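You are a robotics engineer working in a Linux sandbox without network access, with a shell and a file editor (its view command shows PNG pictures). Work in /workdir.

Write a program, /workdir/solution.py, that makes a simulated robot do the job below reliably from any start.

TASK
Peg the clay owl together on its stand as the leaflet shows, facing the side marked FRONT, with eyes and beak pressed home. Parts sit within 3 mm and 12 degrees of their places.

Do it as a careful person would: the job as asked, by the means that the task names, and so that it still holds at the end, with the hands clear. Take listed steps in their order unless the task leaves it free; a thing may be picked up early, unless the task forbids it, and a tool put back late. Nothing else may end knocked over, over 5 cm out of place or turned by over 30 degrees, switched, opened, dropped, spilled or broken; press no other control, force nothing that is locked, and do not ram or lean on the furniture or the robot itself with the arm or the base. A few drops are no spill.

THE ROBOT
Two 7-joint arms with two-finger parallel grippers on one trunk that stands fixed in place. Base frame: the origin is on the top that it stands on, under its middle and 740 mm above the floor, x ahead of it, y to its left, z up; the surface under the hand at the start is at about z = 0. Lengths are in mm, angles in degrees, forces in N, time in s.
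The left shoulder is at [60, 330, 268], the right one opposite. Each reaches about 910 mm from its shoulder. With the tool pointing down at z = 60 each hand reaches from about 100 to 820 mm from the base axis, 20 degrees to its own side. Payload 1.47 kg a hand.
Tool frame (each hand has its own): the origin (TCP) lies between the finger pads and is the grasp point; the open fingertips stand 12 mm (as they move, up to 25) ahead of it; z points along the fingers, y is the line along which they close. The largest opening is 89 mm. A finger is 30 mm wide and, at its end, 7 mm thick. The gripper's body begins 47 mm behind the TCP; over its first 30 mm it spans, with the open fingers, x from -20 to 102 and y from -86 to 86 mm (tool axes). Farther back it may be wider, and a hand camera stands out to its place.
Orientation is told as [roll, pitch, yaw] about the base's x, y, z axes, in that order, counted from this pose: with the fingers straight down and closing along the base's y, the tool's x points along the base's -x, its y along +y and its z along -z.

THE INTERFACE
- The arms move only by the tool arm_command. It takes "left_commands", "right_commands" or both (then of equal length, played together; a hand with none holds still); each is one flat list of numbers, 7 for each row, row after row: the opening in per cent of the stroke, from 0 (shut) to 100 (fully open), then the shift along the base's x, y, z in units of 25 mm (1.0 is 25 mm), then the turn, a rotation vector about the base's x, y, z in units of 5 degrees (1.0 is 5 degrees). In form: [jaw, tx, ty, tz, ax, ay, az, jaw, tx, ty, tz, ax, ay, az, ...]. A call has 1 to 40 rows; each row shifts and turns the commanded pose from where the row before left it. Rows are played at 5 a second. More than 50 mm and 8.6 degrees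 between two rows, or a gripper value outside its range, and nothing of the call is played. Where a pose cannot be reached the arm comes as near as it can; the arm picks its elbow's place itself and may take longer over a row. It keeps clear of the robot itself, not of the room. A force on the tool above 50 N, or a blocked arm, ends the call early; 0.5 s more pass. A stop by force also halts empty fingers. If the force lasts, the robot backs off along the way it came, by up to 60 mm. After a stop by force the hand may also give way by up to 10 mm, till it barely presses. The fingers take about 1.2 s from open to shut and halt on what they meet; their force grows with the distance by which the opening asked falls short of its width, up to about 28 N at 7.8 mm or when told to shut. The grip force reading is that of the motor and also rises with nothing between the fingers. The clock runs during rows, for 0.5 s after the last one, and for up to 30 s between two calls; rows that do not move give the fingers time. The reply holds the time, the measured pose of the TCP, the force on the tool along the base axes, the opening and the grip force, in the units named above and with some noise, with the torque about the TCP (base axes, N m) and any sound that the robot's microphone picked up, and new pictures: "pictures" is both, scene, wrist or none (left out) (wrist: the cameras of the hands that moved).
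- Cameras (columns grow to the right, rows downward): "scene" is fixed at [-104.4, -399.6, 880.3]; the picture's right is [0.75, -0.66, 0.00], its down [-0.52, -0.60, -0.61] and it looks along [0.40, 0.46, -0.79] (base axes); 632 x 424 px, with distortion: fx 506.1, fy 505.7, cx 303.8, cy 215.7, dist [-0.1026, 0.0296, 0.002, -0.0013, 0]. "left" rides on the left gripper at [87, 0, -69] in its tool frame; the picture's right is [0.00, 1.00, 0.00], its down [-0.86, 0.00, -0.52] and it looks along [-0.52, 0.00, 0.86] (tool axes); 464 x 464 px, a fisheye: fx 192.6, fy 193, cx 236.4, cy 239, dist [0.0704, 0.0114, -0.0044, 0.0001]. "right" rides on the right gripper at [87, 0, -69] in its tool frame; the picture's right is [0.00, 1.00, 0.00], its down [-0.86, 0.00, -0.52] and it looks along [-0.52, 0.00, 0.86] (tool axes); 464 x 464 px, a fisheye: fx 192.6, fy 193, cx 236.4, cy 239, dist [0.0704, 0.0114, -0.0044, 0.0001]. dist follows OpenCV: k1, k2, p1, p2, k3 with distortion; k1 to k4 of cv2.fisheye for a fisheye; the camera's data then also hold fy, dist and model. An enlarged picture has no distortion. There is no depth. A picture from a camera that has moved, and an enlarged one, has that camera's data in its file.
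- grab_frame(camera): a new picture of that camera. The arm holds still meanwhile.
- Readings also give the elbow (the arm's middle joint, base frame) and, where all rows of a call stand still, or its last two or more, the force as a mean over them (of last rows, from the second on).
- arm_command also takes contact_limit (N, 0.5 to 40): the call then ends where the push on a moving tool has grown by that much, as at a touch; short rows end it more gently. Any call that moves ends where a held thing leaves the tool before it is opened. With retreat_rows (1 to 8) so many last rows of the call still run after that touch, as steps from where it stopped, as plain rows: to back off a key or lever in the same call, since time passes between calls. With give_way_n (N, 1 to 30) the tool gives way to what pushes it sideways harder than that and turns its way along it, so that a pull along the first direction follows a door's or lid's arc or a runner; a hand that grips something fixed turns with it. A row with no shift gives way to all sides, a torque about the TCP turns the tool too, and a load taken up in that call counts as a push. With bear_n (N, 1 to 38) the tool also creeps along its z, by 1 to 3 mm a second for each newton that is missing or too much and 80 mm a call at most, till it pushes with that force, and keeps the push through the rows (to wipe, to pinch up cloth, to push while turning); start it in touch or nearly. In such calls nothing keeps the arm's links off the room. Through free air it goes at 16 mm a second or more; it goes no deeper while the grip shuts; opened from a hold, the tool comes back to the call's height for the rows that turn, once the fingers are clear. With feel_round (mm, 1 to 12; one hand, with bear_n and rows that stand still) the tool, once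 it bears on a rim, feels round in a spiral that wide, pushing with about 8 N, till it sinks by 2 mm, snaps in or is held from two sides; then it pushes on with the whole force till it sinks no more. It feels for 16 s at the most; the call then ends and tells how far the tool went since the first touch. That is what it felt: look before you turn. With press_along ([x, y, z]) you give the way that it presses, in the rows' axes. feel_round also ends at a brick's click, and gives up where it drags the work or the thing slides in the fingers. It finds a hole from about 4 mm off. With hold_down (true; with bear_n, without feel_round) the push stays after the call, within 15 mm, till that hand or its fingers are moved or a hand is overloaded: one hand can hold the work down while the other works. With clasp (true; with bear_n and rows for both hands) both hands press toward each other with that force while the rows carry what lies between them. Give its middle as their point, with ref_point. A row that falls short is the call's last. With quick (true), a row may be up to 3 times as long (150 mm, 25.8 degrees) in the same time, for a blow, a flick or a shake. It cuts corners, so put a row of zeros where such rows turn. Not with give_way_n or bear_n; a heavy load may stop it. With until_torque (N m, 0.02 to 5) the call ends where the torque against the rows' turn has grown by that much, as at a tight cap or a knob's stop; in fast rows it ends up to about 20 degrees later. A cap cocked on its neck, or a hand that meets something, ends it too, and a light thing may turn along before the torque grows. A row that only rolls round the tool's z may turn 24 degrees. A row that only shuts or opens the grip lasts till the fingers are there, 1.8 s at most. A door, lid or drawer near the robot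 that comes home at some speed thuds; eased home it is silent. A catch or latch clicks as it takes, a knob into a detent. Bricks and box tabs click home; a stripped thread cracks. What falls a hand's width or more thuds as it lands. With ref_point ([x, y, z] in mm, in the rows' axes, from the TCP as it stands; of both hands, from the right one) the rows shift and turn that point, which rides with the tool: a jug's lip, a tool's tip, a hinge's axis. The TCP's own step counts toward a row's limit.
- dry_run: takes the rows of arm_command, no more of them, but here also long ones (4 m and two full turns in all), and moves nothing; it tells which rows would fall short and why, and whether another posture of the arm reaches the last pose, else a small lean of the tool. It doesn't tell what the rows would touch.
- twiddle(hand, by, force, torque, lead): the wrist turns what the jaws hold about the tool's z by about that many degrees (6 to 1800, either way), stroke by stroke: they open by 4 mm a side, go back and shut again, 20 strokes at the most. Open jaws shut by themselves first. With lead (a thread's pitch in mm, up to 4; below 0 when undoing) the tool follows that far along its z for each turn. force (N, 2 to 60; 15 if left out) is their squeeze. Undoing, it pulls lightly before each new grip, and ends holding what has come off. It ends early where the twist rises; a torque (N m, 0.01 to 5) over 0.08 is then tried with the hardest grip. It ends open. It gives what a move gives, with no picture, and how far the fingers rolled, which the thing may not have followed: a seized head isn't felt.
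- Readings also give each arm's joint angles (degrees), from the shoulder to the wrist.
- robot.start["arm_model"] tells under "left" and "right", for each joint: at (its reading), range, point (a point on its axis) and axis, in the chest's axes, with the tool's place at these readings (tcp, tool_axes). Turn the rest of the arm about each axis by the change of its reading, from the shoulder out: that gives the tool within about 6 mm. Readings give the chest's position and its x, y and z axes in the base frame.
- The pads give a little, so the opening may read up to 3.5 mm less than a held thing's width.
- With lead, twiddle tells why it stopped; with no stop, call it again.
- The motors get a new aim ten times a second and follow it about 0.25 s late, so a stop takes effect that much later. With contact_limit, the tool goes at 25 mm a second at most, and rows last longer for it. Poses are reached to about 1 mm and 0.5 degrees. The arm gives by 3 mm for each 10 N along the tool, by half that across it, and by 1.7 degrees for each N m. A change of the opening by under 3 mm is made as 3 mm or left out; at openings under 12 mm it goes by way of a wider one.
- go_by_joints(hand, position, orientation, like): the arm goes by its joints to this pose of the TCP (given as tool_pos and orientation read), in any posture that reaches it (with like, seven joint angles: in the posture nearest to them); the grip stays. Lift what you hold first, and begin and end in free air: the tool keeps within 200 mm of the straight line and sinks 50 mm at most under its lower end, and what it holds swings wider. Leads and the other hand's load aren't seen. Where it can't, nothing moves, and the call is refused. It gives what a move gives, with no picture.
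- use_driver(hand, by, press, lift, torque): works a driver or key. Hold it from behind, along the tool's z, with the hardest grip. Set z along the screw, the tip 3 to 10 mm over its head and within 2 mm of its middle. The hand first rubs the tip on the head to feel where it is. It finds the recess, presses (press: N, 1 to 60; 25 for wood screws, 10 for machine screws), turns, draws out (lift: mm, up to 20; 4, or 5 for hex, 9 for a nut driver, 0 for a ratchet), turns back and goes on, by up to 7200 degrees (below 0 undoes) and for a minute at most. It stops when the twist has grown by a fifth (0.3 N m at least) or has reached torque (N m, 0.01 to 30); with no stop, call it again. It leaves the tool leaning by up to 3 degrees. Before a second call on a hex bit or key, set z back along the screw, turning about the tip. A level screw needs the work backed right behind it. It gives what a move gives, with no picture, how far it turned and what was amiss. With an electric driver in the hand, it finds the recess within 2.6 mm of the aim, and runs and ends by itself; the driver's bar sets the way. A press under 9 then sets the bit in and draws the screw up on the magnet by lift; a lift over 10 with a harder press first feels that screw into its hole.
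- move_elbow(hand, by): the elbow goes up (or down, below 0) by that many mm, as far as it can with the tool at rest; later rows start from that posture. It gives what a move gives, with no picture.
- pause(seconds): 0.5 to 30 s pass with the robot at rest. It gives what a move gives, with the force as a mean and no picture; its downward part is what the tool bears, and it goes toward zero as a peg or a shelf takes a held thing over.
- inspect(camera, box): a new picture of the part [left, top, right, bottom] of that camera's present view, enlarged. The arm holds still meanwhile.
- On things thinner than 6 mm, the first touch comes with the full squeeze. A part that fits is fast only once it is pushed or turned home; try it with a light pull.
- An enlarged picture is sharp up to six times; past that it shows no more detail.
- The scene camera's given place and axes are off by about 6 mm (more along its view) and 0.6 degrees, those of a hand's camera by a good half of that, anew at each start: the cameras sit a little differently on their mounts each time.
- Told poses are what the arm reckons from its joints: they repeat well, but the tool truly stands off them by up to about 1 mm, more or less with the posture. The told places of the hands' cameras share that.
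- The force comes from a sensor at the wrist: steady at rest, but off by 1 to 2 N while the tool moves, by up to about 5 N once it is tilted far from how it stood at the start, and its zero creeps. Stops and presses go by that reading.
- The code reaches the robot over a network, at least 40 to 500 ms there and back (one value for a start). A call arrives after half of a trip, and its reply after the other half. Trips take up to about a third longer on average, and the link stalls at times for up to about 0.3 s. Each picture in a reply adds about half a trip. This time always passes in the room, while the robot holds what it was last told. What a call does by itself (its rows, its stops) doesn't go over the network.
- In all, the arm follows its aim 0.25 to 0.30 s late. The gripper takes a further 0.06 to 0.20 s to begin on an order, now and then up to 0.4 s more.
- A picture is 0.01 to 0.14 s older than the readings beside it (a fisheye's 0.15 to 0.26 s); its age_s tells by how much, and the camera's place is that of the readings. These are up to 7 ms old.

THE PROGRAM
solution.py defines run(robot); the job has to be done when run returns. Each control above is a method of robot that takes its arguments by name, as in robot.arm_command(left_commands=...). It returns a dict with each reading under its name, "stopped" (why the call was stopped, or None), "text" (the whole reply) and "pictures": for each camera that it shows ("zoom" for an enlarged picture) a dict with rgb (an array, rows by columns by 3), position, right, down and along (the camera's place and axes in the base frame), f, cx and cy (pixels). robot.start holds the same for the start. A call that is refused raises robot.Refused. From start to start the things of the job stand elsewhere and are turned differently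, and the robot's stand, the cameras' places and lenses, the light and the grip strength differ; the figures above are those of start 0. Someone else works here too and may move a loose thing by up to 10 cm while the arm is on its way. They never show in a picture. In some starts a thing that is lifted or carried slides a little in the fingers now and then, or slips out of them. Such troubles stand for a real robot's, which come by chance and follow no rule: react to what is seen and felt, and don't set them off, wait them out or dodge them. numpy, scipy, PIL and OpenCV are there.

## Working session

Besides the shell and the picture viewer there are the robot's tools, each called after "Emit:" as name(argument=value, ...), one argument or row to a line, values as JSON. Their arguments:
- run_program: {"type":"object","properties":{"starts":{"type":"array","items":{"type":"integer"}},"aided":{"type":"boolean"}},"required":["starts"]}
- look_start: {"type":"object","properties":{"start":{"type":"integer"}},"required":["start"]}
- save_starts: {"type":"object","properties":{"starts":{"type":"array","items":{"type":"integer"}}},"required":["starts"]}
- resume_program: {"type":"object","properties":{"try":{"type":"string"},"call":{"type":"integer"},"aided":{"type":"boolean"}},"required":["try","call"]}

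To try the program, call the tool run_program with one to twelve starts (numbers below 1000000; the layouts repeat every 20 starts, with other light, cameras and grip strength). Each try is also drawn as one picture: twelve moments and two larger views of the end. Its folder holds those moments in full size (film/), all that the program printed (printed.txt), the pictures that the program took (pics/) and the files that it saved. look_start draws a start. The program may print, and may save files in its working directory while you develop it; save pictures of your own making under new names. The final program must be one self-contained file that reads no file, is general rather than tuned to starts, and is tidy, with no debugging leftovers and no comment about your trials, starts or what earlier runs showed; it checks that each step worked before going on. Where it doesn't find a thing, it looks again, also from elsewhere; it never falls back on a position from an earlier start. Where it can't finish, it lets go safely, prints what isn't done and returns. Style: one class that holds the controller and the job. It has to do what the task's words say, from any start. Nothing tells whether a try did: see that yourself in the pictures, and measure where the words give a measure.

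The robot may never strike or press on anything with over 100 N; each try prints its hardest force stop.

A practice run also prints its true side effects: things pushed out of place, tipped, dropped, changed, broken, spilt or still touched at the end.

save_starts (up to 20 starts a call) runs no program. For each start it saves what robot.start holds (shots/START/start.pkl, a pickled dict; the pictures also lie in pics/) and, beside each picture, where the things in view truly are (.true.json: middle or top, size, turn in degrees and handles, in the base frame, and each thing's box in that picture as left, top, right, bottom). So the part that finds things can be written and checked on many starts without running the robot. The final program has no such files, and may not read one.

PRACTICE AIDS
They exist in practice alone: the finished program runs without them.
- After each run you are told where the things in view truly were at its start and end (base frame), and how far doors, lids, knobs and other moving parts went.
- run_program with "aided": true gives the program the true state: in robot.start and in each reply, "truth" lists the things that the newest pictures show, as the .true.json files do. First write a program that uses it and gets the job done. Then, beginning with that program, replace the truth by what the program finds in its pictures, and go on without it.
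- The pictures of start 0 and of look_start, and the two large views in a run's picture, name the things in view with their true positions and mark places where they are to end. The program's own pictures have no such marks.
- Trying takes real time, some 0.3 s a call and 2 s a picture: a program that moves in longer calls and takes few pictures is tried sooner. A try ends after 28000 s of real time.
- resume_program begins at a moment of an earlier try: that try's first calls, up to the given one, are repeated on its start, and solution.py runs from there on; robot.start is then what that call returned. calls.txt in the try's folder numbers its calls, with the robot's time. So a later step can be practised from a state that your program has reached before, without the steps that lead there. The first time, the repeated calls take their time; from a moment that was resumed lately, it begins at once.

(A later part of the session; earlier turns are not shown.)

```bash
cd /workdir && cat src/d_*.py src/e_*.py
```

```text
def level(x, y, z, yaw=0.0):
    return pose((x, y, z), turn(Z * yaw))


def both_sides(points, colour):
    return [piece(points, colour), piece(points * [-1, 1, 1], colour)]


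# A pegged part has its origin at the root of its peg, which points along -z and is widest along x.
# Body, head and stand have theirs at the foot of their axis, and their front toward -x.
FOOT_SEATS = [level(-35, 16 * s, 36.6, -90 - 20 * s) for s in (1, -1)]
TAIL_SEAT = level(34, 0, 36.6, 90)
WING_SEATS = [level(0, 14.5, 56, 180), level(0, -14.5, 56)]
EYE_SEATS = [pose((-19, 11.8 * s, 24.5), turn(-90 * Y)) for s in (1, -1)]
BEAK_SEAT = pose((-19, 0, 9.5), turn(-90 * Y))
TUFT_SEATS = [level(0, 13.5 * s, 40, 90) for s in (1, -1)]
SLOT, BORE = oblong(8.4, 3.4), oblong(8.6, 8.6)
PEG = piece(stack(oblong, (8, 3, 2), (8, 3, -9.85), (5, 1, -12)), "wood")
PIN = piece(stack(ring, (2, 2), (2, -9.15), (0.8, -12)), "wood")
BREAST_DOTS = np.array([(-25.6, y, z) for z, row in ((18.3, [0]), (26.1, [-5.2, 5.2]), (34.5, [-10.5, 0, 10.5]),
                                                     (43, [-5.1, 5.1])) for y in row])

# grips: (middle, closing axis, dislike).  rests: turns about x in which a part lies on the table.
# lays: (turn about x in which it may be let go, turn in which it then lies).
SHAPES = {
    "foot": solid([piece(lump((0, 0.9, 3.9), (8.95, 11.1, 9.1), (2.64, 2.5), floor=0), "orange"),
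                   piece(lump((0, -9.2, 2.9), (3.6, 7.65, 4.8), floor=0, count=300), "orange"),
                   *both_sides(lump((5.9, -9.3, 2.9), (3.6, 7.65, 4.8), turned=Z * 17.5, floor=0, count=300), "orange"),
                   PEG],
                  grips=[((0, 0, 4), X, 0)], rests=[39, 155, 168], lays=[(39, 39), (52, 39), (64, 39)]),
    "tail": solid([piece(lump((0, 0, 13.15), (6.8, 5.9, 18.6), (2, 2.22), floor=0), "brown"),
                   *both_sides(lump((7.57, 0, 13.1), (6.8, 5.9, 18.6), (2, 2.22), Y * 16.75, 0), "brown"), PEG],
                  twins=2, grips=[((0, 0, 22), X, 0), ((0, 0, 14), Y, 0)], rests=[92], lays=[(92, 92)]),
    "wing": solid([piece(cut(lump((0, -16.55, -14.9), (17.5, 6.8, 22.6), (2.2, 2.2)), Y, -13.1), "brown"),
                   piece(lump((0, -7.6, 3), (11.5, 12.4, 6.05), (2.6, 2.8), floor=0), "brown"),
                   piece(cut(lump((0, -16.55, -32.4), (5.3, 4.1, 14.5), count=300), Y, -13.1), "brown"),
                   *both_sides(cut(lump((8.3, -16.55, -28.5), (5.3, 4.1, 14.5), turned=Y * 1.5, count=300), Y, -13.1),
                               "brown"), PEG],
                  grips=[((0, -7.6, 3), X, 0), ((0, -16.55, -15), X, 0), ((0, -18, -22), Y, 3), ((0, -8, 4.5), Z, 6)],
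                  rests=[-65.5, 90], lays=[(-65.5, -65.5)]),
    "tuft": solid([piece(lump((0, 0, 1.9), (7.8, 6.2, 19.1), (1.8, 1.8), floor=0), "brown"), PEG],
                  twins=2, grips=[((0, 0, 3), X, 0), ((0, 0, 3), Y, 0)], rests=[95], lays=[(95, 95)]),
    "beak": solid([piece(stack(ring, (6.8, 0), (6.45, 8.7), (0.85, 18.8)), "orange"), PIN],
                  twins=0, grips=[((0, 0, 5), X, 0)], rests=[0, 63, 92, 119], lays=[(92, 92)]),
    "eye": solid([piece(stack(ring, (10.5, 0), (10.55, 8.1), (7.9, 10.2)), "grey"), PIN],
                 [mark(level(0, 0, 10.1), ring(4.8))],
                 twins=0, grips=[((0, 0, 4.5), X, 0)], rests=[0, 53, 90, 180], lays=[(53, 53), (80, 90)]),
    "body": solid([piece(cut(lump((0, 0, 28), (25.05, 27.05, 34), (2.7, 2.7), floor=0, count=1500), Z, 55.9), "grey"),
                   piece(stack(ring, (9.5, 50), (9.5, 65.5)), "grey")],
                  [mark(level(0, 0, 65.5), BORE), mark(spin(X * 180), BORE)] + [mark(seat, SLOT) for seat in WING_SEATS],
                  grips=[((0, 0, 29), X, 1), ((0, 0, 29), Y, 0)], rests=[0, 90, -90], lays=[(0, 0)]),
    "head": solid([piece(cut(cut(lump((0, 0, 20.5), (24, 28, 23.4), (3, 3), floor=0, count=1500), Z, 39.95), -X, 19),
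                         "grey")],
                  [mark(spin(X * 180), BORE)] + [mark(seat, SLOT) for seat in TUFT_SEATS]
                  + [mark(seat, ring(2.3)) for seat in EYE_SEATS + [BEAK_SEAT]],
                  grips=[((0, 0, 20.5), Y, 0), ((2.5, 0, 20.5), X, 0)], rests=[0, 90, -90, 180], lays=[(0, 0)]),
    "stand": solid([piece(stack(oblong, (150, 150, 0), (150, 150, 17.8), (146.5, 146.5, 20)), "grey"),
                    piece(stack(oblong, (8.05, 8.05, 25), (8.05, 8.05, 116.2), (2.95, 2.95, 121.2)), "grey"),
                    piece(cut(lump((0, 0, 28), (62, 62, 10), (2.5, 3)), Z, 36.6), None),
                    piece(corners((-12, -97, 0), (12, 97, 3.5)), None),
                    piece(corners((-5, -92, 0), (5, 92, 7.5)), None)],
                   [mark(seat, SLOT) for seat in FOOT_SEATS + [TAIL_SEAT]]),
    "low block": solid([piece(corners((-47.5, -100, 0), (47.5, 100, 22)), "wood")], twins=2),
    "tall block": solid([piece(corners((-37.5, -50, 0), (37.5, 50, 4)), "wood"),
                         piece(corners((-4.7, -50, 0), (19.3, 50, 54)), "wood")],
                        [mark(level(2.8, y, 54, 90), SLOT) for y in (-28, 28)]),
    "leaflet": solid([piece(apply(pose((0, 0, 2), turn(Y * 28)), corners((0, -210, 0), (4, 210, 298))), "grey"),
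                      piece(np.r_[corners((6, -210, 0), (193, 210, 3)), corners((140, -208, 255), (143, 208, 257))], None)]),
}
TRUNK = solid([piece(stack(ring, (51, 0), (51, 60)), None), piece(corners((-38, -36, 60), (38, 36, 90)), None),
               piece(corners((-115, -29, 86), (75, 29, 114)), None),
               piece(np.r_[ring(18, 110, 12) + (-6, 0, 0), ring(18, 900, 12) + (-200, 0, 0)], None)]
              + [piece(stack(ring, (radius, 0), (radius, top)) + (60, y, 0), None)
                 for y in (-330, 330) for radius, top in ((66, 22), (50, 200))])
TRUNK_BOXES = [box(np.eye(4), (-115, -45, 0), (62, 45, 114)), box(np.eye(4), (0, -29, 86), (75, 29, 114)),
               box(pose((-6, 0, 110), turn(-Y * 13.8)), (-20, -20, 0), (20, 20, 900))]

# The leaflet's order.  Each part slides so far along its seat's z onto the thing that carries it.
STEPS = [Record(kind=kind, carrier=carrier, seat=seat, slide=slide) for kind, carrier, seats, slide in (
    ("foot", "stand", FOOT_SEATS, 12), ("tail", "stand", [TAIL_SEAT], 12), ("body", "stand", [level(0, 0, 36.6)], 84.6),
    ("wing", "body", WING_SEATS, 12), ("head", "stand", [level(0, 0, 102.1)], 19.1), ("eye", "head", EYE_SEATS, 12),
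    ("beak", "head", [BEAK_SEAT], 12), ("tuft", "head", TUFT_SEATS, 12)) for seat in seats]


# ---------------------------------------------------------------- seeing

TABLE_TINT = np.array([-0.27, -0.11])  # log of red and of blue over green, where the grey clay has none


def ramp(value, low, high):
    return np.clip((value - low) / (high - low), 0, 1)


def tints(rgb):
    logs = np.log(rgb + 4.0)
    return logs[..., 0] - logs[..., 1], logs[..., 2] - logs[..., 1], rgb[..., 1]


def white_balance(rgb):
    """Gains that give the green top, which fills much of a first picture, its proper colour."""
    red, blue, light = tints(cv2.blur(np.float32(rgb), (5, 5)))
    lit = (light > 40) & (blue < 0.02)
    top = lit & (red < np.percentile(red[lit], 15) + 0.08)
    return np.exp([TABLE_TINT[0] - np.median(red[top]), 0, TABLE_TINT[1] - np.median(blue[top])]) * 110 / np.median(light[top])


def likeness(rgb, colour):
    """How well white-balanced pixels match a named colour, from 0 to 1."""
    red, blue, light = tints(rgb)
    if colour == "green":
        return ramp(red, -0.09, -0.17) * ramp(blue, 0.14, 0.06)
    if colour == "brown":
        return ramp(red, 0.22, 0.34) * ramp(blue + red, -0.25, -0.1)
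    if colour == "orange":
        return ramp(red, 0.24, 0.38) * ramp(blue + red, 0.0, -0.12)
    if colour == "red":
        return ramp(red, 0.22, 0.34)
    if colour == "wood":
        return ramp(red, -0.08, -0.01) * ramp(red, 0.32, 0.22) * ramp(blue, -0.03, -0.11)
    if colour == "grey":
        return ramp(red, -0.15, -0.08) * ramp(red, 0.2, 0.12) * ramp(blue, -0.2, -0.1) * ramp(light, 20, 36)
    return ramp(light, 62, 42) * ramp(np.abs(red), 0.2, 0.12)


def sample(image, pixels):
    pixels = np.asarray(pixels, np.float32)
    return cv2.remap(image, pixels[..., 0], pixels[..., 1], cv2.INTER_LINEAR, borderMode=cv2.BORDER_REPLICATE)


def rim_points(points, pixels, spacing):
    """Evenly spaced points on the outline of a convex piece, and their outward normals in the picture."""
    hull = cv2.convexHull(pixels.astype(np.float32), returnPoints=False)[:, 0]
    after = np.roll(hull, -1)
    sides = pixels[after] - pixels[hull]
    ends = np.cumsum(norm(sides))
    count = int(np.clip(ends[-1] / spacing, 10, 160))
    along = (np.arange(count) + 0.5) * ends[-1] / count
    i = np.searchsorted(ends, along)
    share = ((ends[i] - along) / (norm(sides[i]) + 1e-9))[:, None]
    return share * points[hull[i]] + (1 - share) * points[after[i]], unit(sides[i][:, ::-1] * [1, -1])


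def hidden(eye, points, solids, grown=0.4, slack=1.0):
    """Which points the solids, a list of (pose, pieces), hide from the eye."""
    out = np.zeros(len(points), bool)
    length = norm(points - eye)
    for T, pieces in solids:
        into = inverse(T)
        start, ends = apply(into, eye), apply(into, points)
        ways = (ends - start) / length[:, None]
        for part in pieces:
            to = part.middle - start
            if part.colour == "camera" and norm(to) < 70:
                continue
            along = np.clip(ways @ to, 0, length)
            near = ~out & (to @ to - along * (2 * (ways @ to) - along) < (part.reach + grown) ** 2)
            if near.any():
                out[near] = ray_span(part, start, ends[near], grown) < 1 - slack / length[near]
    return out


def outline(shape, T, view, solids=(), spacing=5.0):
    """The visible edge points of a shape at T, in its own axes, with their normals and colours."""
    into = inverse(view.T) @ T
    eye = inverse(into)[:3, 3]
    found = [(np.zeros((0, shape.pieces[0].points.shape[1])), np.zeros((0, 2)), np.zeros(0, "U6"))]
    for part in shape.pieces + shape.marks:
        if part.colour is None or part.colour == "dark" and unit(eye - part.middle) @ part.normal < 0.2:
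            continue
        pixels = to_pixels(view.lens, apply(into, part.points[:, :3]))
        points, normals = rim_points(part.points, pixels, spacing / (2 if part.colour in ("dark", "wood") else 1))
        keep = np.ones(len(points), bool)
        for other in shape.pieces:
            if part.colour == "dark":
                lifted = points[:, :3] + part.normal * 1.5
                if piece_distance(other, part.middle) > 0.5:
                    keep &= ray_span(other, eye, lifted, 1.0) > 1
            elif other is not part:
                keep &= ray_span(other, eye, points[:, :3]) > (1e6 if other.colour == part.colour else 1)
        found.append((points[keep], normals[keep], np.full(keep.sum(), part.colour, "U6")))
    points, normals, colours = map(np.concatenate, zip(*found))
    pixels = to_pixels(view.lens, apply(into, points[:, :3]))
    keep = ((pixels > 4) & (pixels < np.array(view.rgb.shape[1::-1]) - 5)).all(1)
    keep[keep] = ~hidden(view.T[:3, 3], apply(T, points[keep, :3]), solids)
    return points[keep], normals[keep], colours[keep]


def find_edges(view, pixels, normals, colours, reach):
    """How far along each normal the edge lies in the picture, and how sure that is."""
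    steps = np.arange(-reach - 4, reach + 5)
    lines = pixels[:, None] + steps[:, None] * normals[:, None]
    beside = (normals[:, ::-1] * [1, -1])[:, None]
    profile = sum(sample(view.rgb, lines + k * beside) for k in (-1, 0, 1)) / 3
    wide = (profile[:, :-1] + profile[:, 1:]) / 2
    inner, outer = wide[:, :-7], wide[:, 7:]
    slope = norm(profile[:, 2:] - profile[:, :-2])
    peak = slope[:, 3:-3]
    score = np.zeros_like(peak)
    for colour in set(colours):
        k = colours == colour
        if colour == "dark":
            score[k] = ramp(np.log((outer[k, :, 1] + 8) / (profile[k, 2:-6, 1] + 8)), 0.15, 0.6)
        else:
            score[k] = likeness(inner[k], colour) * (1 - 0.7 * likeness(outer[k], colour))
    score *= (peak >= slope[:, 2:-4]) & (peak >= slope[:, 4:-2])
    score *= ramp(peak, 5, 20) * np.sqrt(peak / (peak.max(1, keepdims=True) + 1e-6))
    best = (score * np.exp(-0.7 * (steps[4:-4] / reach) ** 2)).argmax(1)
    rows = np.arange(len(best))
    a, b, c = (slope[rows, best + k] for k in (2, 3, 4))
    return steps[best + 4] + np.clip((c - a) / (4 * b - 2 * a - 2 * c + 1e-6), -0.5, 0.5), score[rows, best]


def pixel_pull(view, points, normals):
    """Pixels of points in a view without distortion, and how each moves along its normal as its point moves."""
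    local = apply(inverse(view.T), points)
    a = np.c_[normals, -(normals * local[:, :2]).sum(1) / local[:, 2]] * (view.lens.K[0, 0] / local[:, 2:])
    return to_pixels(view.lens, local), a @ view.T[:3, :3].T


SIGHTS = all_round(300)
ATTITUDES = np.array([turn_onto(d, Z) for d in all_round(70)])
ATTITUDES = (axis_turns(2, np.radians(np.arange(0, 360, 24)))[:, None] @ ATTITUDES).reshape(-1, 3, 3)


def silhouettes(shape, count=28):
    """For each of SIGHTS, points and normals of the outline of a shape's clay, in its own axes."""
    clay = [p.points for p in shape.pieces if p.colour != "wood"]
    every = np.concatenate(clay)
    out = []
    for sight in SIGHTS:
        axes = turn_onto(Z, sight)[:, :2]
        scale = 90 / shape.reach
        image = np.zeros((200, 200), np.uint8)
        for points in clay:
            flat = (points - shape.middle) @ axes * scale + 100
            cv2.fillConvexPoly(image, cv2.convexHull(flat.round().astype(np.int32)), 1)
        line = max(cv2.findContours(image, cv2.RETR_EXTERNAL, cv2.CHAIN_APPROX_NONE)[0], key=len)[:, 0]
        i = np.arange(count) * len(line) // count
        normals = unit((line[(i + 4) % len(line)] - line[i - 4])[:, ::-1] * [-1, 1])
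        flat = (line[i] - 100) / scale
        depth = ((every - shape.middle) @ sight)[cKDTree((every - shape.middle) @ axes).query(flat)[1]]
        out.append([flat @ axes.T + depth[:, None] * sight, normals @ axes.T])
    return np.array(out, np.float32)


def edge_map(view, colour, solids=()):
    """Per pixel: signed distance to the rim of what has this colour, its direction, and whether bare table shows."""
    smooth = cv2.GaussianBlur(view.rgb, (0, 0), 1.0)
    alike = [(T, pieces) for T, pieces in solids if pieces[0].colour == colour]
    mask = ((likeness(smooth, colour) > 0.5) & ~covered(view, alike, 0.3)).astype(np.uint8)
    if colour == "grey":
        mask = cv2.morphologyEx(mask, cv2.MORPH_OPEN, np.ones((5, 5), np.uint8))
        cv2.drawContours(mask, cv2.findContours(mask, cv2.RETR_EXTERNAL, cv2.CHAIN_APPROX_SIMPLE)[0], -1, 1, -1)
        mask &= likeness(smooth, "green") < 0.5
    distance = (np.minimum(cv2.distanceTransform(1 - mask, cv2.DIST_L2, 5), 500)
                - np.minimum(cv2.distanceTransform(mask, cv2.DIST_L2, 5), 500))
    slope = unit(np.dstack(np.gradient(cv2.GaussianBlur(distance, (0, 0), 2.0))[::-1]))
    return np.dstack([distance, slope, likeness(smooth, "green")]).astype(np.float32)


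def likely_poses(shape, views, maps, middles, attitudes, keep=6):
    """Fits many first guesses to the coloured patches in the views; gives the best distinct poses."""
    if shape.silhouettes is None:
        shape.silhouettes = silhouettes(shape)
    R, t = np.float32(attitudes), np.float32(middles)
    for soft, share in ((6, 1), (5, 1), (4, 0.5), (3, 1), (3, 0.5), (2, 1), (1.5, 0.5), (1, 1), (1, 1), (1, 1)):
        H = np.tile(np.diag([0.3] * 3 + [0.004 * shape.reach ** 2 * 20] * 3), (len(R), 1, 1))
        G, cost = np.zeros((len(R), 6, 1)), np.zeros(len(R))
        for view, edges in zip(views, maps):
            eye = view.T[:3, 3]
            which = (np.einsum("nij,ni->nj", R, eye - t) @ SIGHTS.T).argmax(1)
            arms, normals = np.moveaxis(shape.silhouettes[which] @ R.transpose(0, 2, 1)[:, None], 1, 0)
            seen = sample(edges, project(view, arms + t[:, None]))
            miss = seen[..., 0] * (((t - eye) @ view.T[:3, 2]) / view.lens.K[0, 0])[:, None]
            agree = ramp((seen[..., 1:3] * unit(normals @ view.T[:3, :2])).sum(-1), 0.3, 0.8)
            bare = seen[..., 3] * (miss > 0)
            cost += (np.minimum(np.abs(miss) + 1.5 * (1 - agree), 1.5) + bare * np.minimum(miss, 4)).mean(1)
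            weight = agree * (1 / (1 + (miss / soft) ** 2) + 0.5 * bare / (1 + np.abs(miss) / soft))
            J = np.concatenate([normals, np.cross(arms, normals)], -1)
            Jt = (J * weight[..., None]).transpose(0, 2, 1)
            H += Jt @ J
            G -= Jt @ miss[..., None]
        step = np.linalg.solve(H, G)[..., 0]
        order = np.argsort(cost)[:max(int(share * len(R)), min(len(R), 60))]
        R = np.float32(Rotation.from_rotvec(step[order, 3:]).as_matrix() @ R[order])
        t, cost = np.float32(t + step[:, :3])[order], cost[order] / len(views)
    best = []
    for Rk, tk, ck in zip(Rotation.from_matrix(R).as_matrix(), t, cost):
        T = pose(tk - Rk @ shape.middle, Rk)
        if ck < cost[0] + 0.35 and all(differ(shape, T, B) > 4 for _, B in best):
            best.append((ck, T))
        if len(best) == keep:
            break
    return best


def nearest_twin(shape, T, to):
    """Of the poses that look the same as T, the one that is turned most like another."""
    if shape.twins == 0:
        return pose(T[:3, 3], turn_onto(to[:3, 2], T[:3, 2]) @ to[:3, :3])
    return min((T @ spin(Z * 360 * k / shape.twins) for k in range(shape.twins)), key=lambda A: apart(A, to)[1])


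def differ(shape, A, B):
    """How far, at the most, a shape's points lie apart in two poses."""
    return norm(apply(nearest_twin(shape, A, B), shape.hull) - apply(B, shape.hull)).max()
```

```bash
cd /workdir && cat src/f_*.py src/g_*.py
```

```text
# ---------------------------------------------------------------- finding things in pictures

MAP_CORNER, MAP_SIZE, MAP_STEP = np.array([-150.0, 850.0]), (550, 850), 2.0
FOOTPRINTS = {  # kind: (height, middle, size, turns) of the patch that it shows from above
    "stand": (20, 0, (150, 150), range(-45, 45, 5)),
    "leaflet": (0, 18, (36, 420), range(-30, 31, 2)),
    "low block": (20, 0, (95, 200), range(-90, 90, 4)),
    "tall block": (10, 0, (75, 100), range(-90, 90, 6)),
}


def new_thing(kind, T, doubt=(5, 10)):
    """A thing at pose T, which may be off by about doubt (mm, degrees)."""
    return Record(kind=kind, shape=SHAPES[kind], T=T, doubt=doubt, step=None, agreement=0.0, seen=0)


def middle_of(thing):
    return apply(thing.T, thing.shape.middle)


def lowest(shape, T):
    return apply(T, shape.hull)[:, 2].min()


def as_solids(things):
    return [(thing.T, thing.shape.pieces) for thing in things]


def nudged(T, step):
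    return pose(T[:3, 3] + step[:3], turn(step[3:]) @ T[:3, :3])


def edge_terms(thing, view, solids, reach):
    """The thing's edges in a view: points, their pull on the picture, how far off they lie, and weights."""
    points, normals, colours = outline(thing.shape, thing.T, view, solids)
    if not len(points):
        return None
    points = apply(thing.T, points)
    scale = view.lens.K[0, 0] / ((points.mean(0) - view.T[:3, 3]) @ view.T[:3, 2])
    pixels, pull = pixel_pull(view, points, normals)
    reach = int(np.clip(reach * scale, 3, 45))
    miss, sure = find_edges(view, pixels, normals, colours, reach)
    detail = colours != thing.shape.colour
    return Record(points=points, pull=pull, miss=miss, detail=detail,
                  weight=sure * np.where(detail, 0.5, 0.15) / (1 + (4 * miss / reach) ** 2),
                  met=(sure > 0.08) & (np.abs(miss) < max(1.2, 0.3 * scale)))


def adjust(things, views, others, reaches, mounts=None):
    """Fits the poses of things to their edges in the views, while each view may be off by its slack.

    With mounts, the places of the cameras on the hands are fitted too.  Sets each thing's agreement."""
    views = [Record(**vars(view)) for view in views]
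    doubts = [t.doubt for t in things] + [v.slack for v in views] + [(4, 0.5) if mounts else (1e-4, 1e-4)] * 2
    stiffness = np.concatenate([np.repeat(d, 6 // len(d)) for d in doubts]) ** -2.0
    moved = np.zeros(len(stiffness))
    for reach in reaches:
        H, G = np.diag(stiffness), -stiffness * moved
        for i, thing in enumerate(things):
            solids = as_solids(t for t in things + others if t is not thing)
            met, detail = [np.zeros(0, bool)], [np.zeros(0, bool)]
            for j, view in enumerate(views):
                terms = edge_terms(thing, view, solids + view.robot, reach)
                if terms:
                    on_thing, on_view = (np.c_[terms.pull, np.radians(np.cross(terms.points - centre, terms.pull))]
                                         for centre in (thing.T[:3, 3], view.T[:3, 3]))
                    J = np.zeros((len(on_view), len(doubts), 6))
                    J[:, i], J[:, len(things) + j] = on_thing, -on_view
                    J[:, HANDS.index(view.hand) - 2] = (-on_view.reshape(-1, 3) @ view.T[:3, :3]).reshape(-1, 6)
                    J = J.reshape(len(J), -1)
                    H += J.T @ (J * terms.weight[:, None])
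                    G += J.T @ (terms.weight * terms.miss)
                    met.append(terms.met)
                    detail.append(terms.detail)
            met, detail = np.concatenate(met), np.concatenate(detail)
            worth = np.where(detail, min(4, 0.5 * (~detail).sum() / max(detail.sum(), 1) + 0.2), 1)
            thing.agreement, thing.seen = (met * worth).sum() / max(worth.sum(), 1), len(met)
        step = np.linalg.solve(H, G)
        moved += step
        step = step.reshape(-1, 6)
        for item, by in zip(things + views, step):
            item.T = nudged(item.T, by)
        for hand, by in zip(HANDS, step[-2:]) if mounts else ():
            mounts[hand] = mounts[hand] @ nudged(np.eye(4), by)
            for view in views:
                if view.hand == hand:
                    view.T = view.T @ nudged(np.eye(4), by)


def covered(view, solids, grown):
    """The pixels of a view that show the given solids, or come close to them."""
    height, width = view.rgb.shape[:2]
    grid = np.dstack(np.meshgrid(np.arange(1.5, width, 4), np.arange(1.5, height, 4)))
    points = view.T[:3, 3] + 2000 * rays(view, grid)
    mask = hidden(view.T[:3, 3], points, solids, grown).reshape(grid.shape[:2])
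    return cv2.resize(mask.astype(np.float32), None, fx=4, fy=4)[:height, :width] > 0.2


def from_above(view, z=0.0):
    """A view turned straight down, so that the plane at height z appears as a map."""
    eye = view.T[:3, 3]
    f = (eye[2] - z) / MAP_STEP
    cx, cy = (eye[:2] - MAP_CORNER) * [1, -1] / MAP_STEP
    grid = np.dstack(np.meshgrid(*map(np.arange, MAP_SIZE))) * [MAP_STEP, -MAP_STEP] + MAP_CORNER
    pixels = project(view, np.dstack([grid, np.full(grid.shape[:2], z)]))
    if view.shown is None:
        view.shown = np.uint8(~covered(view, view.robot, 8) & (view.rgb.max(-1) > 12))
        view.shown = cv2.erode(view.shown, np.ones((5, 5), np.uint8), borderValue=0)
    return Record(T=pose(eye, np.diag([1.0, -1, -1])), rgb=sample(view.rgb, pixels), shown=sample(view.shown, pixels) > 0,
                  lens=Record(K=np.array([[f, 0, cx], [0, f, cy], [0, 0, 1]]), model=None, dist=()), robot=[])


def table_edges(views):
    """The least and greatest x and y of the green top, and whether a wall stands at its left and its right."""
    maps = [from_above(view) for view in views]
    shown = sum(m.shown.astype(int) for m in maps)
    green, grey = (sum(likeness(m.rgb, c) * m.shown for m in maps) > 0.6 * shown + 0.01 for c in ("green", "grey"))
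    green = cv2.morphologyEx(green.astype(np.uint8), cv2.MORPH_OPEN, np.ones((9, 9), np.uint8))
    (top, bottom), (near, far) = (np.flatnonzero(green.sum(axis) > 50)[[0, -1]] for axis in (1, 0))
    walls = [grey[rows, near:far].sum() >= 0.5 * (shown[rows, near:far] > 0).sum()
             for rows in (slice(max(top - 40, 0), top), slice(bottom, bottom + 40))]
    return np.array([[near, bottom], [far, top]]) * [MAP_STEP, -MAP_STEP] + MAP_CORNER, walls


def find_fixture(kind, views, known, edges):
    """The rough pose of a large thing, from the patch that it makes on the green top; None if there is none."""
    z, middle, size, yaws = FOOTPRINTS[kind]
    maps = [from_above(view, z) for view in views]
    shown = [m.shown & ~covered(m, as_solids(known), 0) for m in maps]
    patch = sum((2 * likeness(m.rgb, SHAPES[kind].colour) - 1) * s for m, s in zip(maps, shown)) / (sum(shown) + 0.1)
    reach = int(norm(size) / 2 / MAP_STEP) + 20
    grid = np.dstack(np.meshgrid(*[np.arange(-reach, reach + 1)] * 2)) * [MAP_STEP, -MAP_STEP]
    (near, bottom), (far, top) = ((edges - MAP_CORNER) / [MAP_STEP, -MAP_STEP]).astype(int)
    found = []
    for yaw in yaws:
        local = grid @ turn(Z * yaw)[:2, :2]
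        out = (np.abs(local - (middle, 0)) - np.array(size) / 2).max(-1)
        inside, around = out < 0, (out > 0) & (out < 25)
        if kind == "leaflet":
            around = around * np.where(local[..., 0] < 0, 1, 3 * (local[..., 0] < size[0]))
        score = cv2.filter2D(np.float32(patch), -1, np.float32(inside / inside.sum() - around / around.sum()))
        _, best, _, place = cv2.minMaxLoc(score[top:bottom, near:far - 30])
        found.append((best, *(np.add(place, (near, top)) * [MAP_STEP, -MAP_STEP] + MAP_CORNER), 0, yaw))
    return level(*max(found)[1:]) if max(found)[0] > 0.7 else None


def patches(view, known, grown, z=10.0):
    """The patches of clay colour in a view that none of the known things explains."""
    rgb = cv2.GaussianBlur(view.rgb, (0, 0), 0.8)
    shown = ~covered(view, view.robot, 5) if view.shown is None else view.shown
    red, blue, light = tints(rgb)
    out = []
    for name, colours in (("red", ("brown", "orange")), ("grey", ("grey",))):
        alike = as_solids(t for t in known if t.shape.colour in colours or t.kind == "leaflet")
        mask = (likeness(rgb, name) > 0.6) & shown & ~covered(view, alike, grown)
        if name == "grey":
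            mask &= (red > -0.06) & (blue > -0.09)
        count, labels, stats, centres = cv2.connectedComponentsWithStats(
            cv2.morphologyEx(mask.astype(np.uint8), cv2.MORPH_OPEN, np.ones((2, 2), np.uint8)))
        for i in np.flatnonzero(stats[1:, 4] >= 8) + 1:
            place = at_height(view, centres[i], z)[0]
            way = place - view.T[:3, 3]
            slant = unit(way) @ view.T[:3, 2]
            area = stats[i, 4] * (norm(way) / view.lens.K[0, 0]) ** 2 * slant ** 3
            if 45 < area < 12000:
                colour = name if name == "grey" else "orange" if np.median((red + blue)[labels == i]) < -0.12 else "brown"
                out.append(Record(place=place, area=area, colour=colour, eye=view.T[:3, 3], way=unit(way)))
    return out


def crossing(lines):
    """The point nearest to the lines of sight of some patches."""
    across = [np.eye(3) - np.outer(p.way, p.way) for p in lines]
    return np.linalg.solve(sum(across) + 1e-3 * np.eye(3),
                           sum(M @ p.eye for M, p in zip(across, lines)) + 1e-3 * lines[0].place)


def off_line(patch, point):
    return norm(np.cross(point - patch.eye, patch.way))


def resting(shape):
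    """Attitudes in which a shape is likely to lie."""
    tilts = [turn(X * tilt) for tilt in shape.rests]
    return np.array([turn(Z * yaw) @ R for R in tilts for yaw in range(0, 360, 10)])


def recognise(kinds, views, known, middle, area, random, like=None):
    """The part, of one of these kinds, that fits best what the views show about a point; it may be known to lie like a pose."""
    maps, best = {}, None
    for kind in kinds:
        shape = SHAPES[kind]
        if shape.colour not in maps:
            maps[shape.colour] = [edge_map(view, shape.colour, as_solids(known)) for view in views]
        attitudes = np.concatenate([resting(shape)] * 4 + [ATTITUDES])
        if like is not None:
            attitudes = Rotation.from_rotvec(random.normal(0, 0.45, (500, 3))).as_matrix() @ like[:3, :3]
        spread = max(1.0, np.sqrt(area) - shape.reach) / 2
        middles = middle + random.normal(0, 1, (len(attitudes), 3)) * [spread, spread, 1]
        for _, T in likely_poses(shape, views, maps[shape.colour], middles, attitudes):
            thing = new_thing(kind, T)
            adjust([thing], views, known, (2.5, 1.5, 1.0))
            if thing.agreement > 0.4:
                adjust([thing], views, known, (1.0, 0.6, 0.4))
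            if lowest(shape, thing.T) > -2.5 and (best is None or thing.agreement > best.agreement):
                best = thing
            if best and best.agreement > 0.88:
                return best
    return best


def breast_contrast(T, view):
    """How much paler the places of the body's dots are than the clay between them; None if they face away."""
    if unit(view.T[:3, 3] - apply(T, BREAST_DOTS[4])) @ -T[:3, 0] < 0.35:
        return None
    gaps = BREAST_DOTS[[1, 2, 4, 6, 7]]
    dots, clay = (sample(view.rgb, project(view, apply(T, p))[None])[0, :, 1] for p in (gaps, gaps + (0.8, 0, -6)))
    return np.median(dots / clay)


# ---------------------------------------------------------------- grasps

STROKE = 88.8
LEAST_GAP = 0.7
FLIGHT_FLOOR = 62.0
JOINT_EFFORT = np.array([1.3, 1.3, 1, 1, 0.8, 0.8, 0.6])
CAMERA_TURNS = np.array([spin(Z * roll) @ spin(-X * nod) for roll in range(0, 360, 45) for nod in (0, 28)])
PAD_PLACES = np.array(list(product((0, -5, 5, -8.5, 8.5, -10.5, 10.5, -12, 12), (3, 4, 5, 6.5, 8.5, 12, 18))))


def fingertip(opening):
    return knuckle(opening)[1] + 60.8


@lru_cache(None)
def hand_points(shut, opened, fine):
    """Points on the hand as it opens from one width to another, each with the room that it is to keep."""
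    out = []
    for i, part in enumerate(hand_pieces(shut)[:2] + hand_pieces(opened)):
        points = surface(part.points, 2.5 if i < 4 else 6.0) if fine else part.points
        out.append(np.c_[points, 4 * ramp(points[:, 2], 5, -40)])
    return np.concatenate(out)


def gaps(points, poses, solids):
    """For each of some poses, the least room that points keep from the table and the solids, up to 4 mm."""
    poses = np.reshape(poses, (-1, 4, 4))
    world = (points[:, :3] @ poses[:, :3, :3].transpose(0, 2, 1) + poses[:, None, :3, 3]).reshape(-1, 3)
    gap, square = world[:, 2].copy(), (world ** 2).sum(1)
    for T, pieces in solids:
        for part in pieces:
            centre = apply(T, part.middle)
            near = np.flatnonzero(square - world @ (2 * centre) < (part.reach + 8) ** 2 - centre @ centre)
            if len(near):
                local = (world[near] - T[:3, 3]) @ T[:3, :3]
                close = (np.abs(local - part.middle) < part.half + 8).all(1)
                gap[near[close]] = np.minimum(gap[near[close]], piece_distance(part, local[close]))
    return np.minimum((gap.reshape(len(poses), -1) - points[:, 3]).min(1), 4)


def gap_cost(gap):
    return np.where(gap < LEAST_GAP, np.inf, 1.3 * np.maximum(2.5 - gap, 0) ** 2)


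def grasps(shape, T):
    """Ways to hold a part that lies at T, the best first: the tool's pose in the part's axes, and the width."""
    up, out = T[2, :3], []
    for middle, axis, dislike in shape.grips:
        slope = 90 - angle_between(axis, up)
        for slant in (0,) if not 4 < abs(slope) < 50 else (0, slope / 2, np.clip(slope, -30, 30)):
            closing = turn(unit(np.cross(up, axis)) * slant) @ axis
            skin = shape.skin - middle
            across = np.abs(skin @ closing)
            half = across[norm(np.cross(skin, axis)) < 3].max()
            skin, across = skin[across > half - 0.5], across[across > half - 0.5]
            for sign, lean in product((1, -1), range(0, 360, 10)):
                R = turn_onto(Y, closing) @ turn(Y * lean) @ np.diag([sign, sign, 1])
                tilt = angle_between(R[:, 2], -up)
                if tilt > 92:
                    continue
                x, z = (skin @ R[:, ::2]).T[:, None] + (PAD_PLACES * [1, -1]).T[..., None]
                widths = 2 * (across * ((np.abs(x) < 15.7) & (z < 0.5) & (z > -40))).max(1)
                for (aside, depth), width in zip(PAD_PLACES, widths):
                    if 0 < width < 2 * half + 2.8:
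                        edge = np.array([15.2 - abs(aside), depth]) / (1 if half < 20 else 2)
                        cost = (dislike + 0.15 * abs(slant) + (tilt / 45) ** 2 + (R[:, 0] @ up < -0.3)
                                + (0.3 * np.maximum(7 - edge, 0) ** 2).sum() + 0.02 * (abs(aside) + depth))
                        tool = pose(middle - R @ (aside, 0, fingertip(width) - depth), R)
                        out.append(Record(cost=cost, tool=tool, width=round(width)))
    for width in {g.width for g in out}:
        same = [g for g in out if g.width == width]
        for g, cost in zip(same, gap_cost(gaps(hand_points(width, width + 5, False), [T @ g.tool for g in same], []))):
            g.bound = g.cost + cost
    return sorted((g for g in out if g.bound < np.inf), key=lambda g: g.bound)


def twins_of(shape, T):
    count = shape.twins or 24
    return np.array([T @ spin(Z * 360 * k / count) for k in range(count)])


def laid(shape, place, yaw, tilt, above=0.0):
    """The pose of a part that lies over a place on the table."""
    T = level(*place, 0, yaw) @ spin(X * tilt) @ pose(-shape.middle)
    return shifted(T, Z * (above - lowest(shape, T)))


def misfit(shape, T, seat):
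    """Where a part sits in its seat's axes, and by what angle it is turned from it."""
    off = inverse(seat) @ nearest_twin(shape, T, seat)
    return off[:3, 3], angle_of(off)
```

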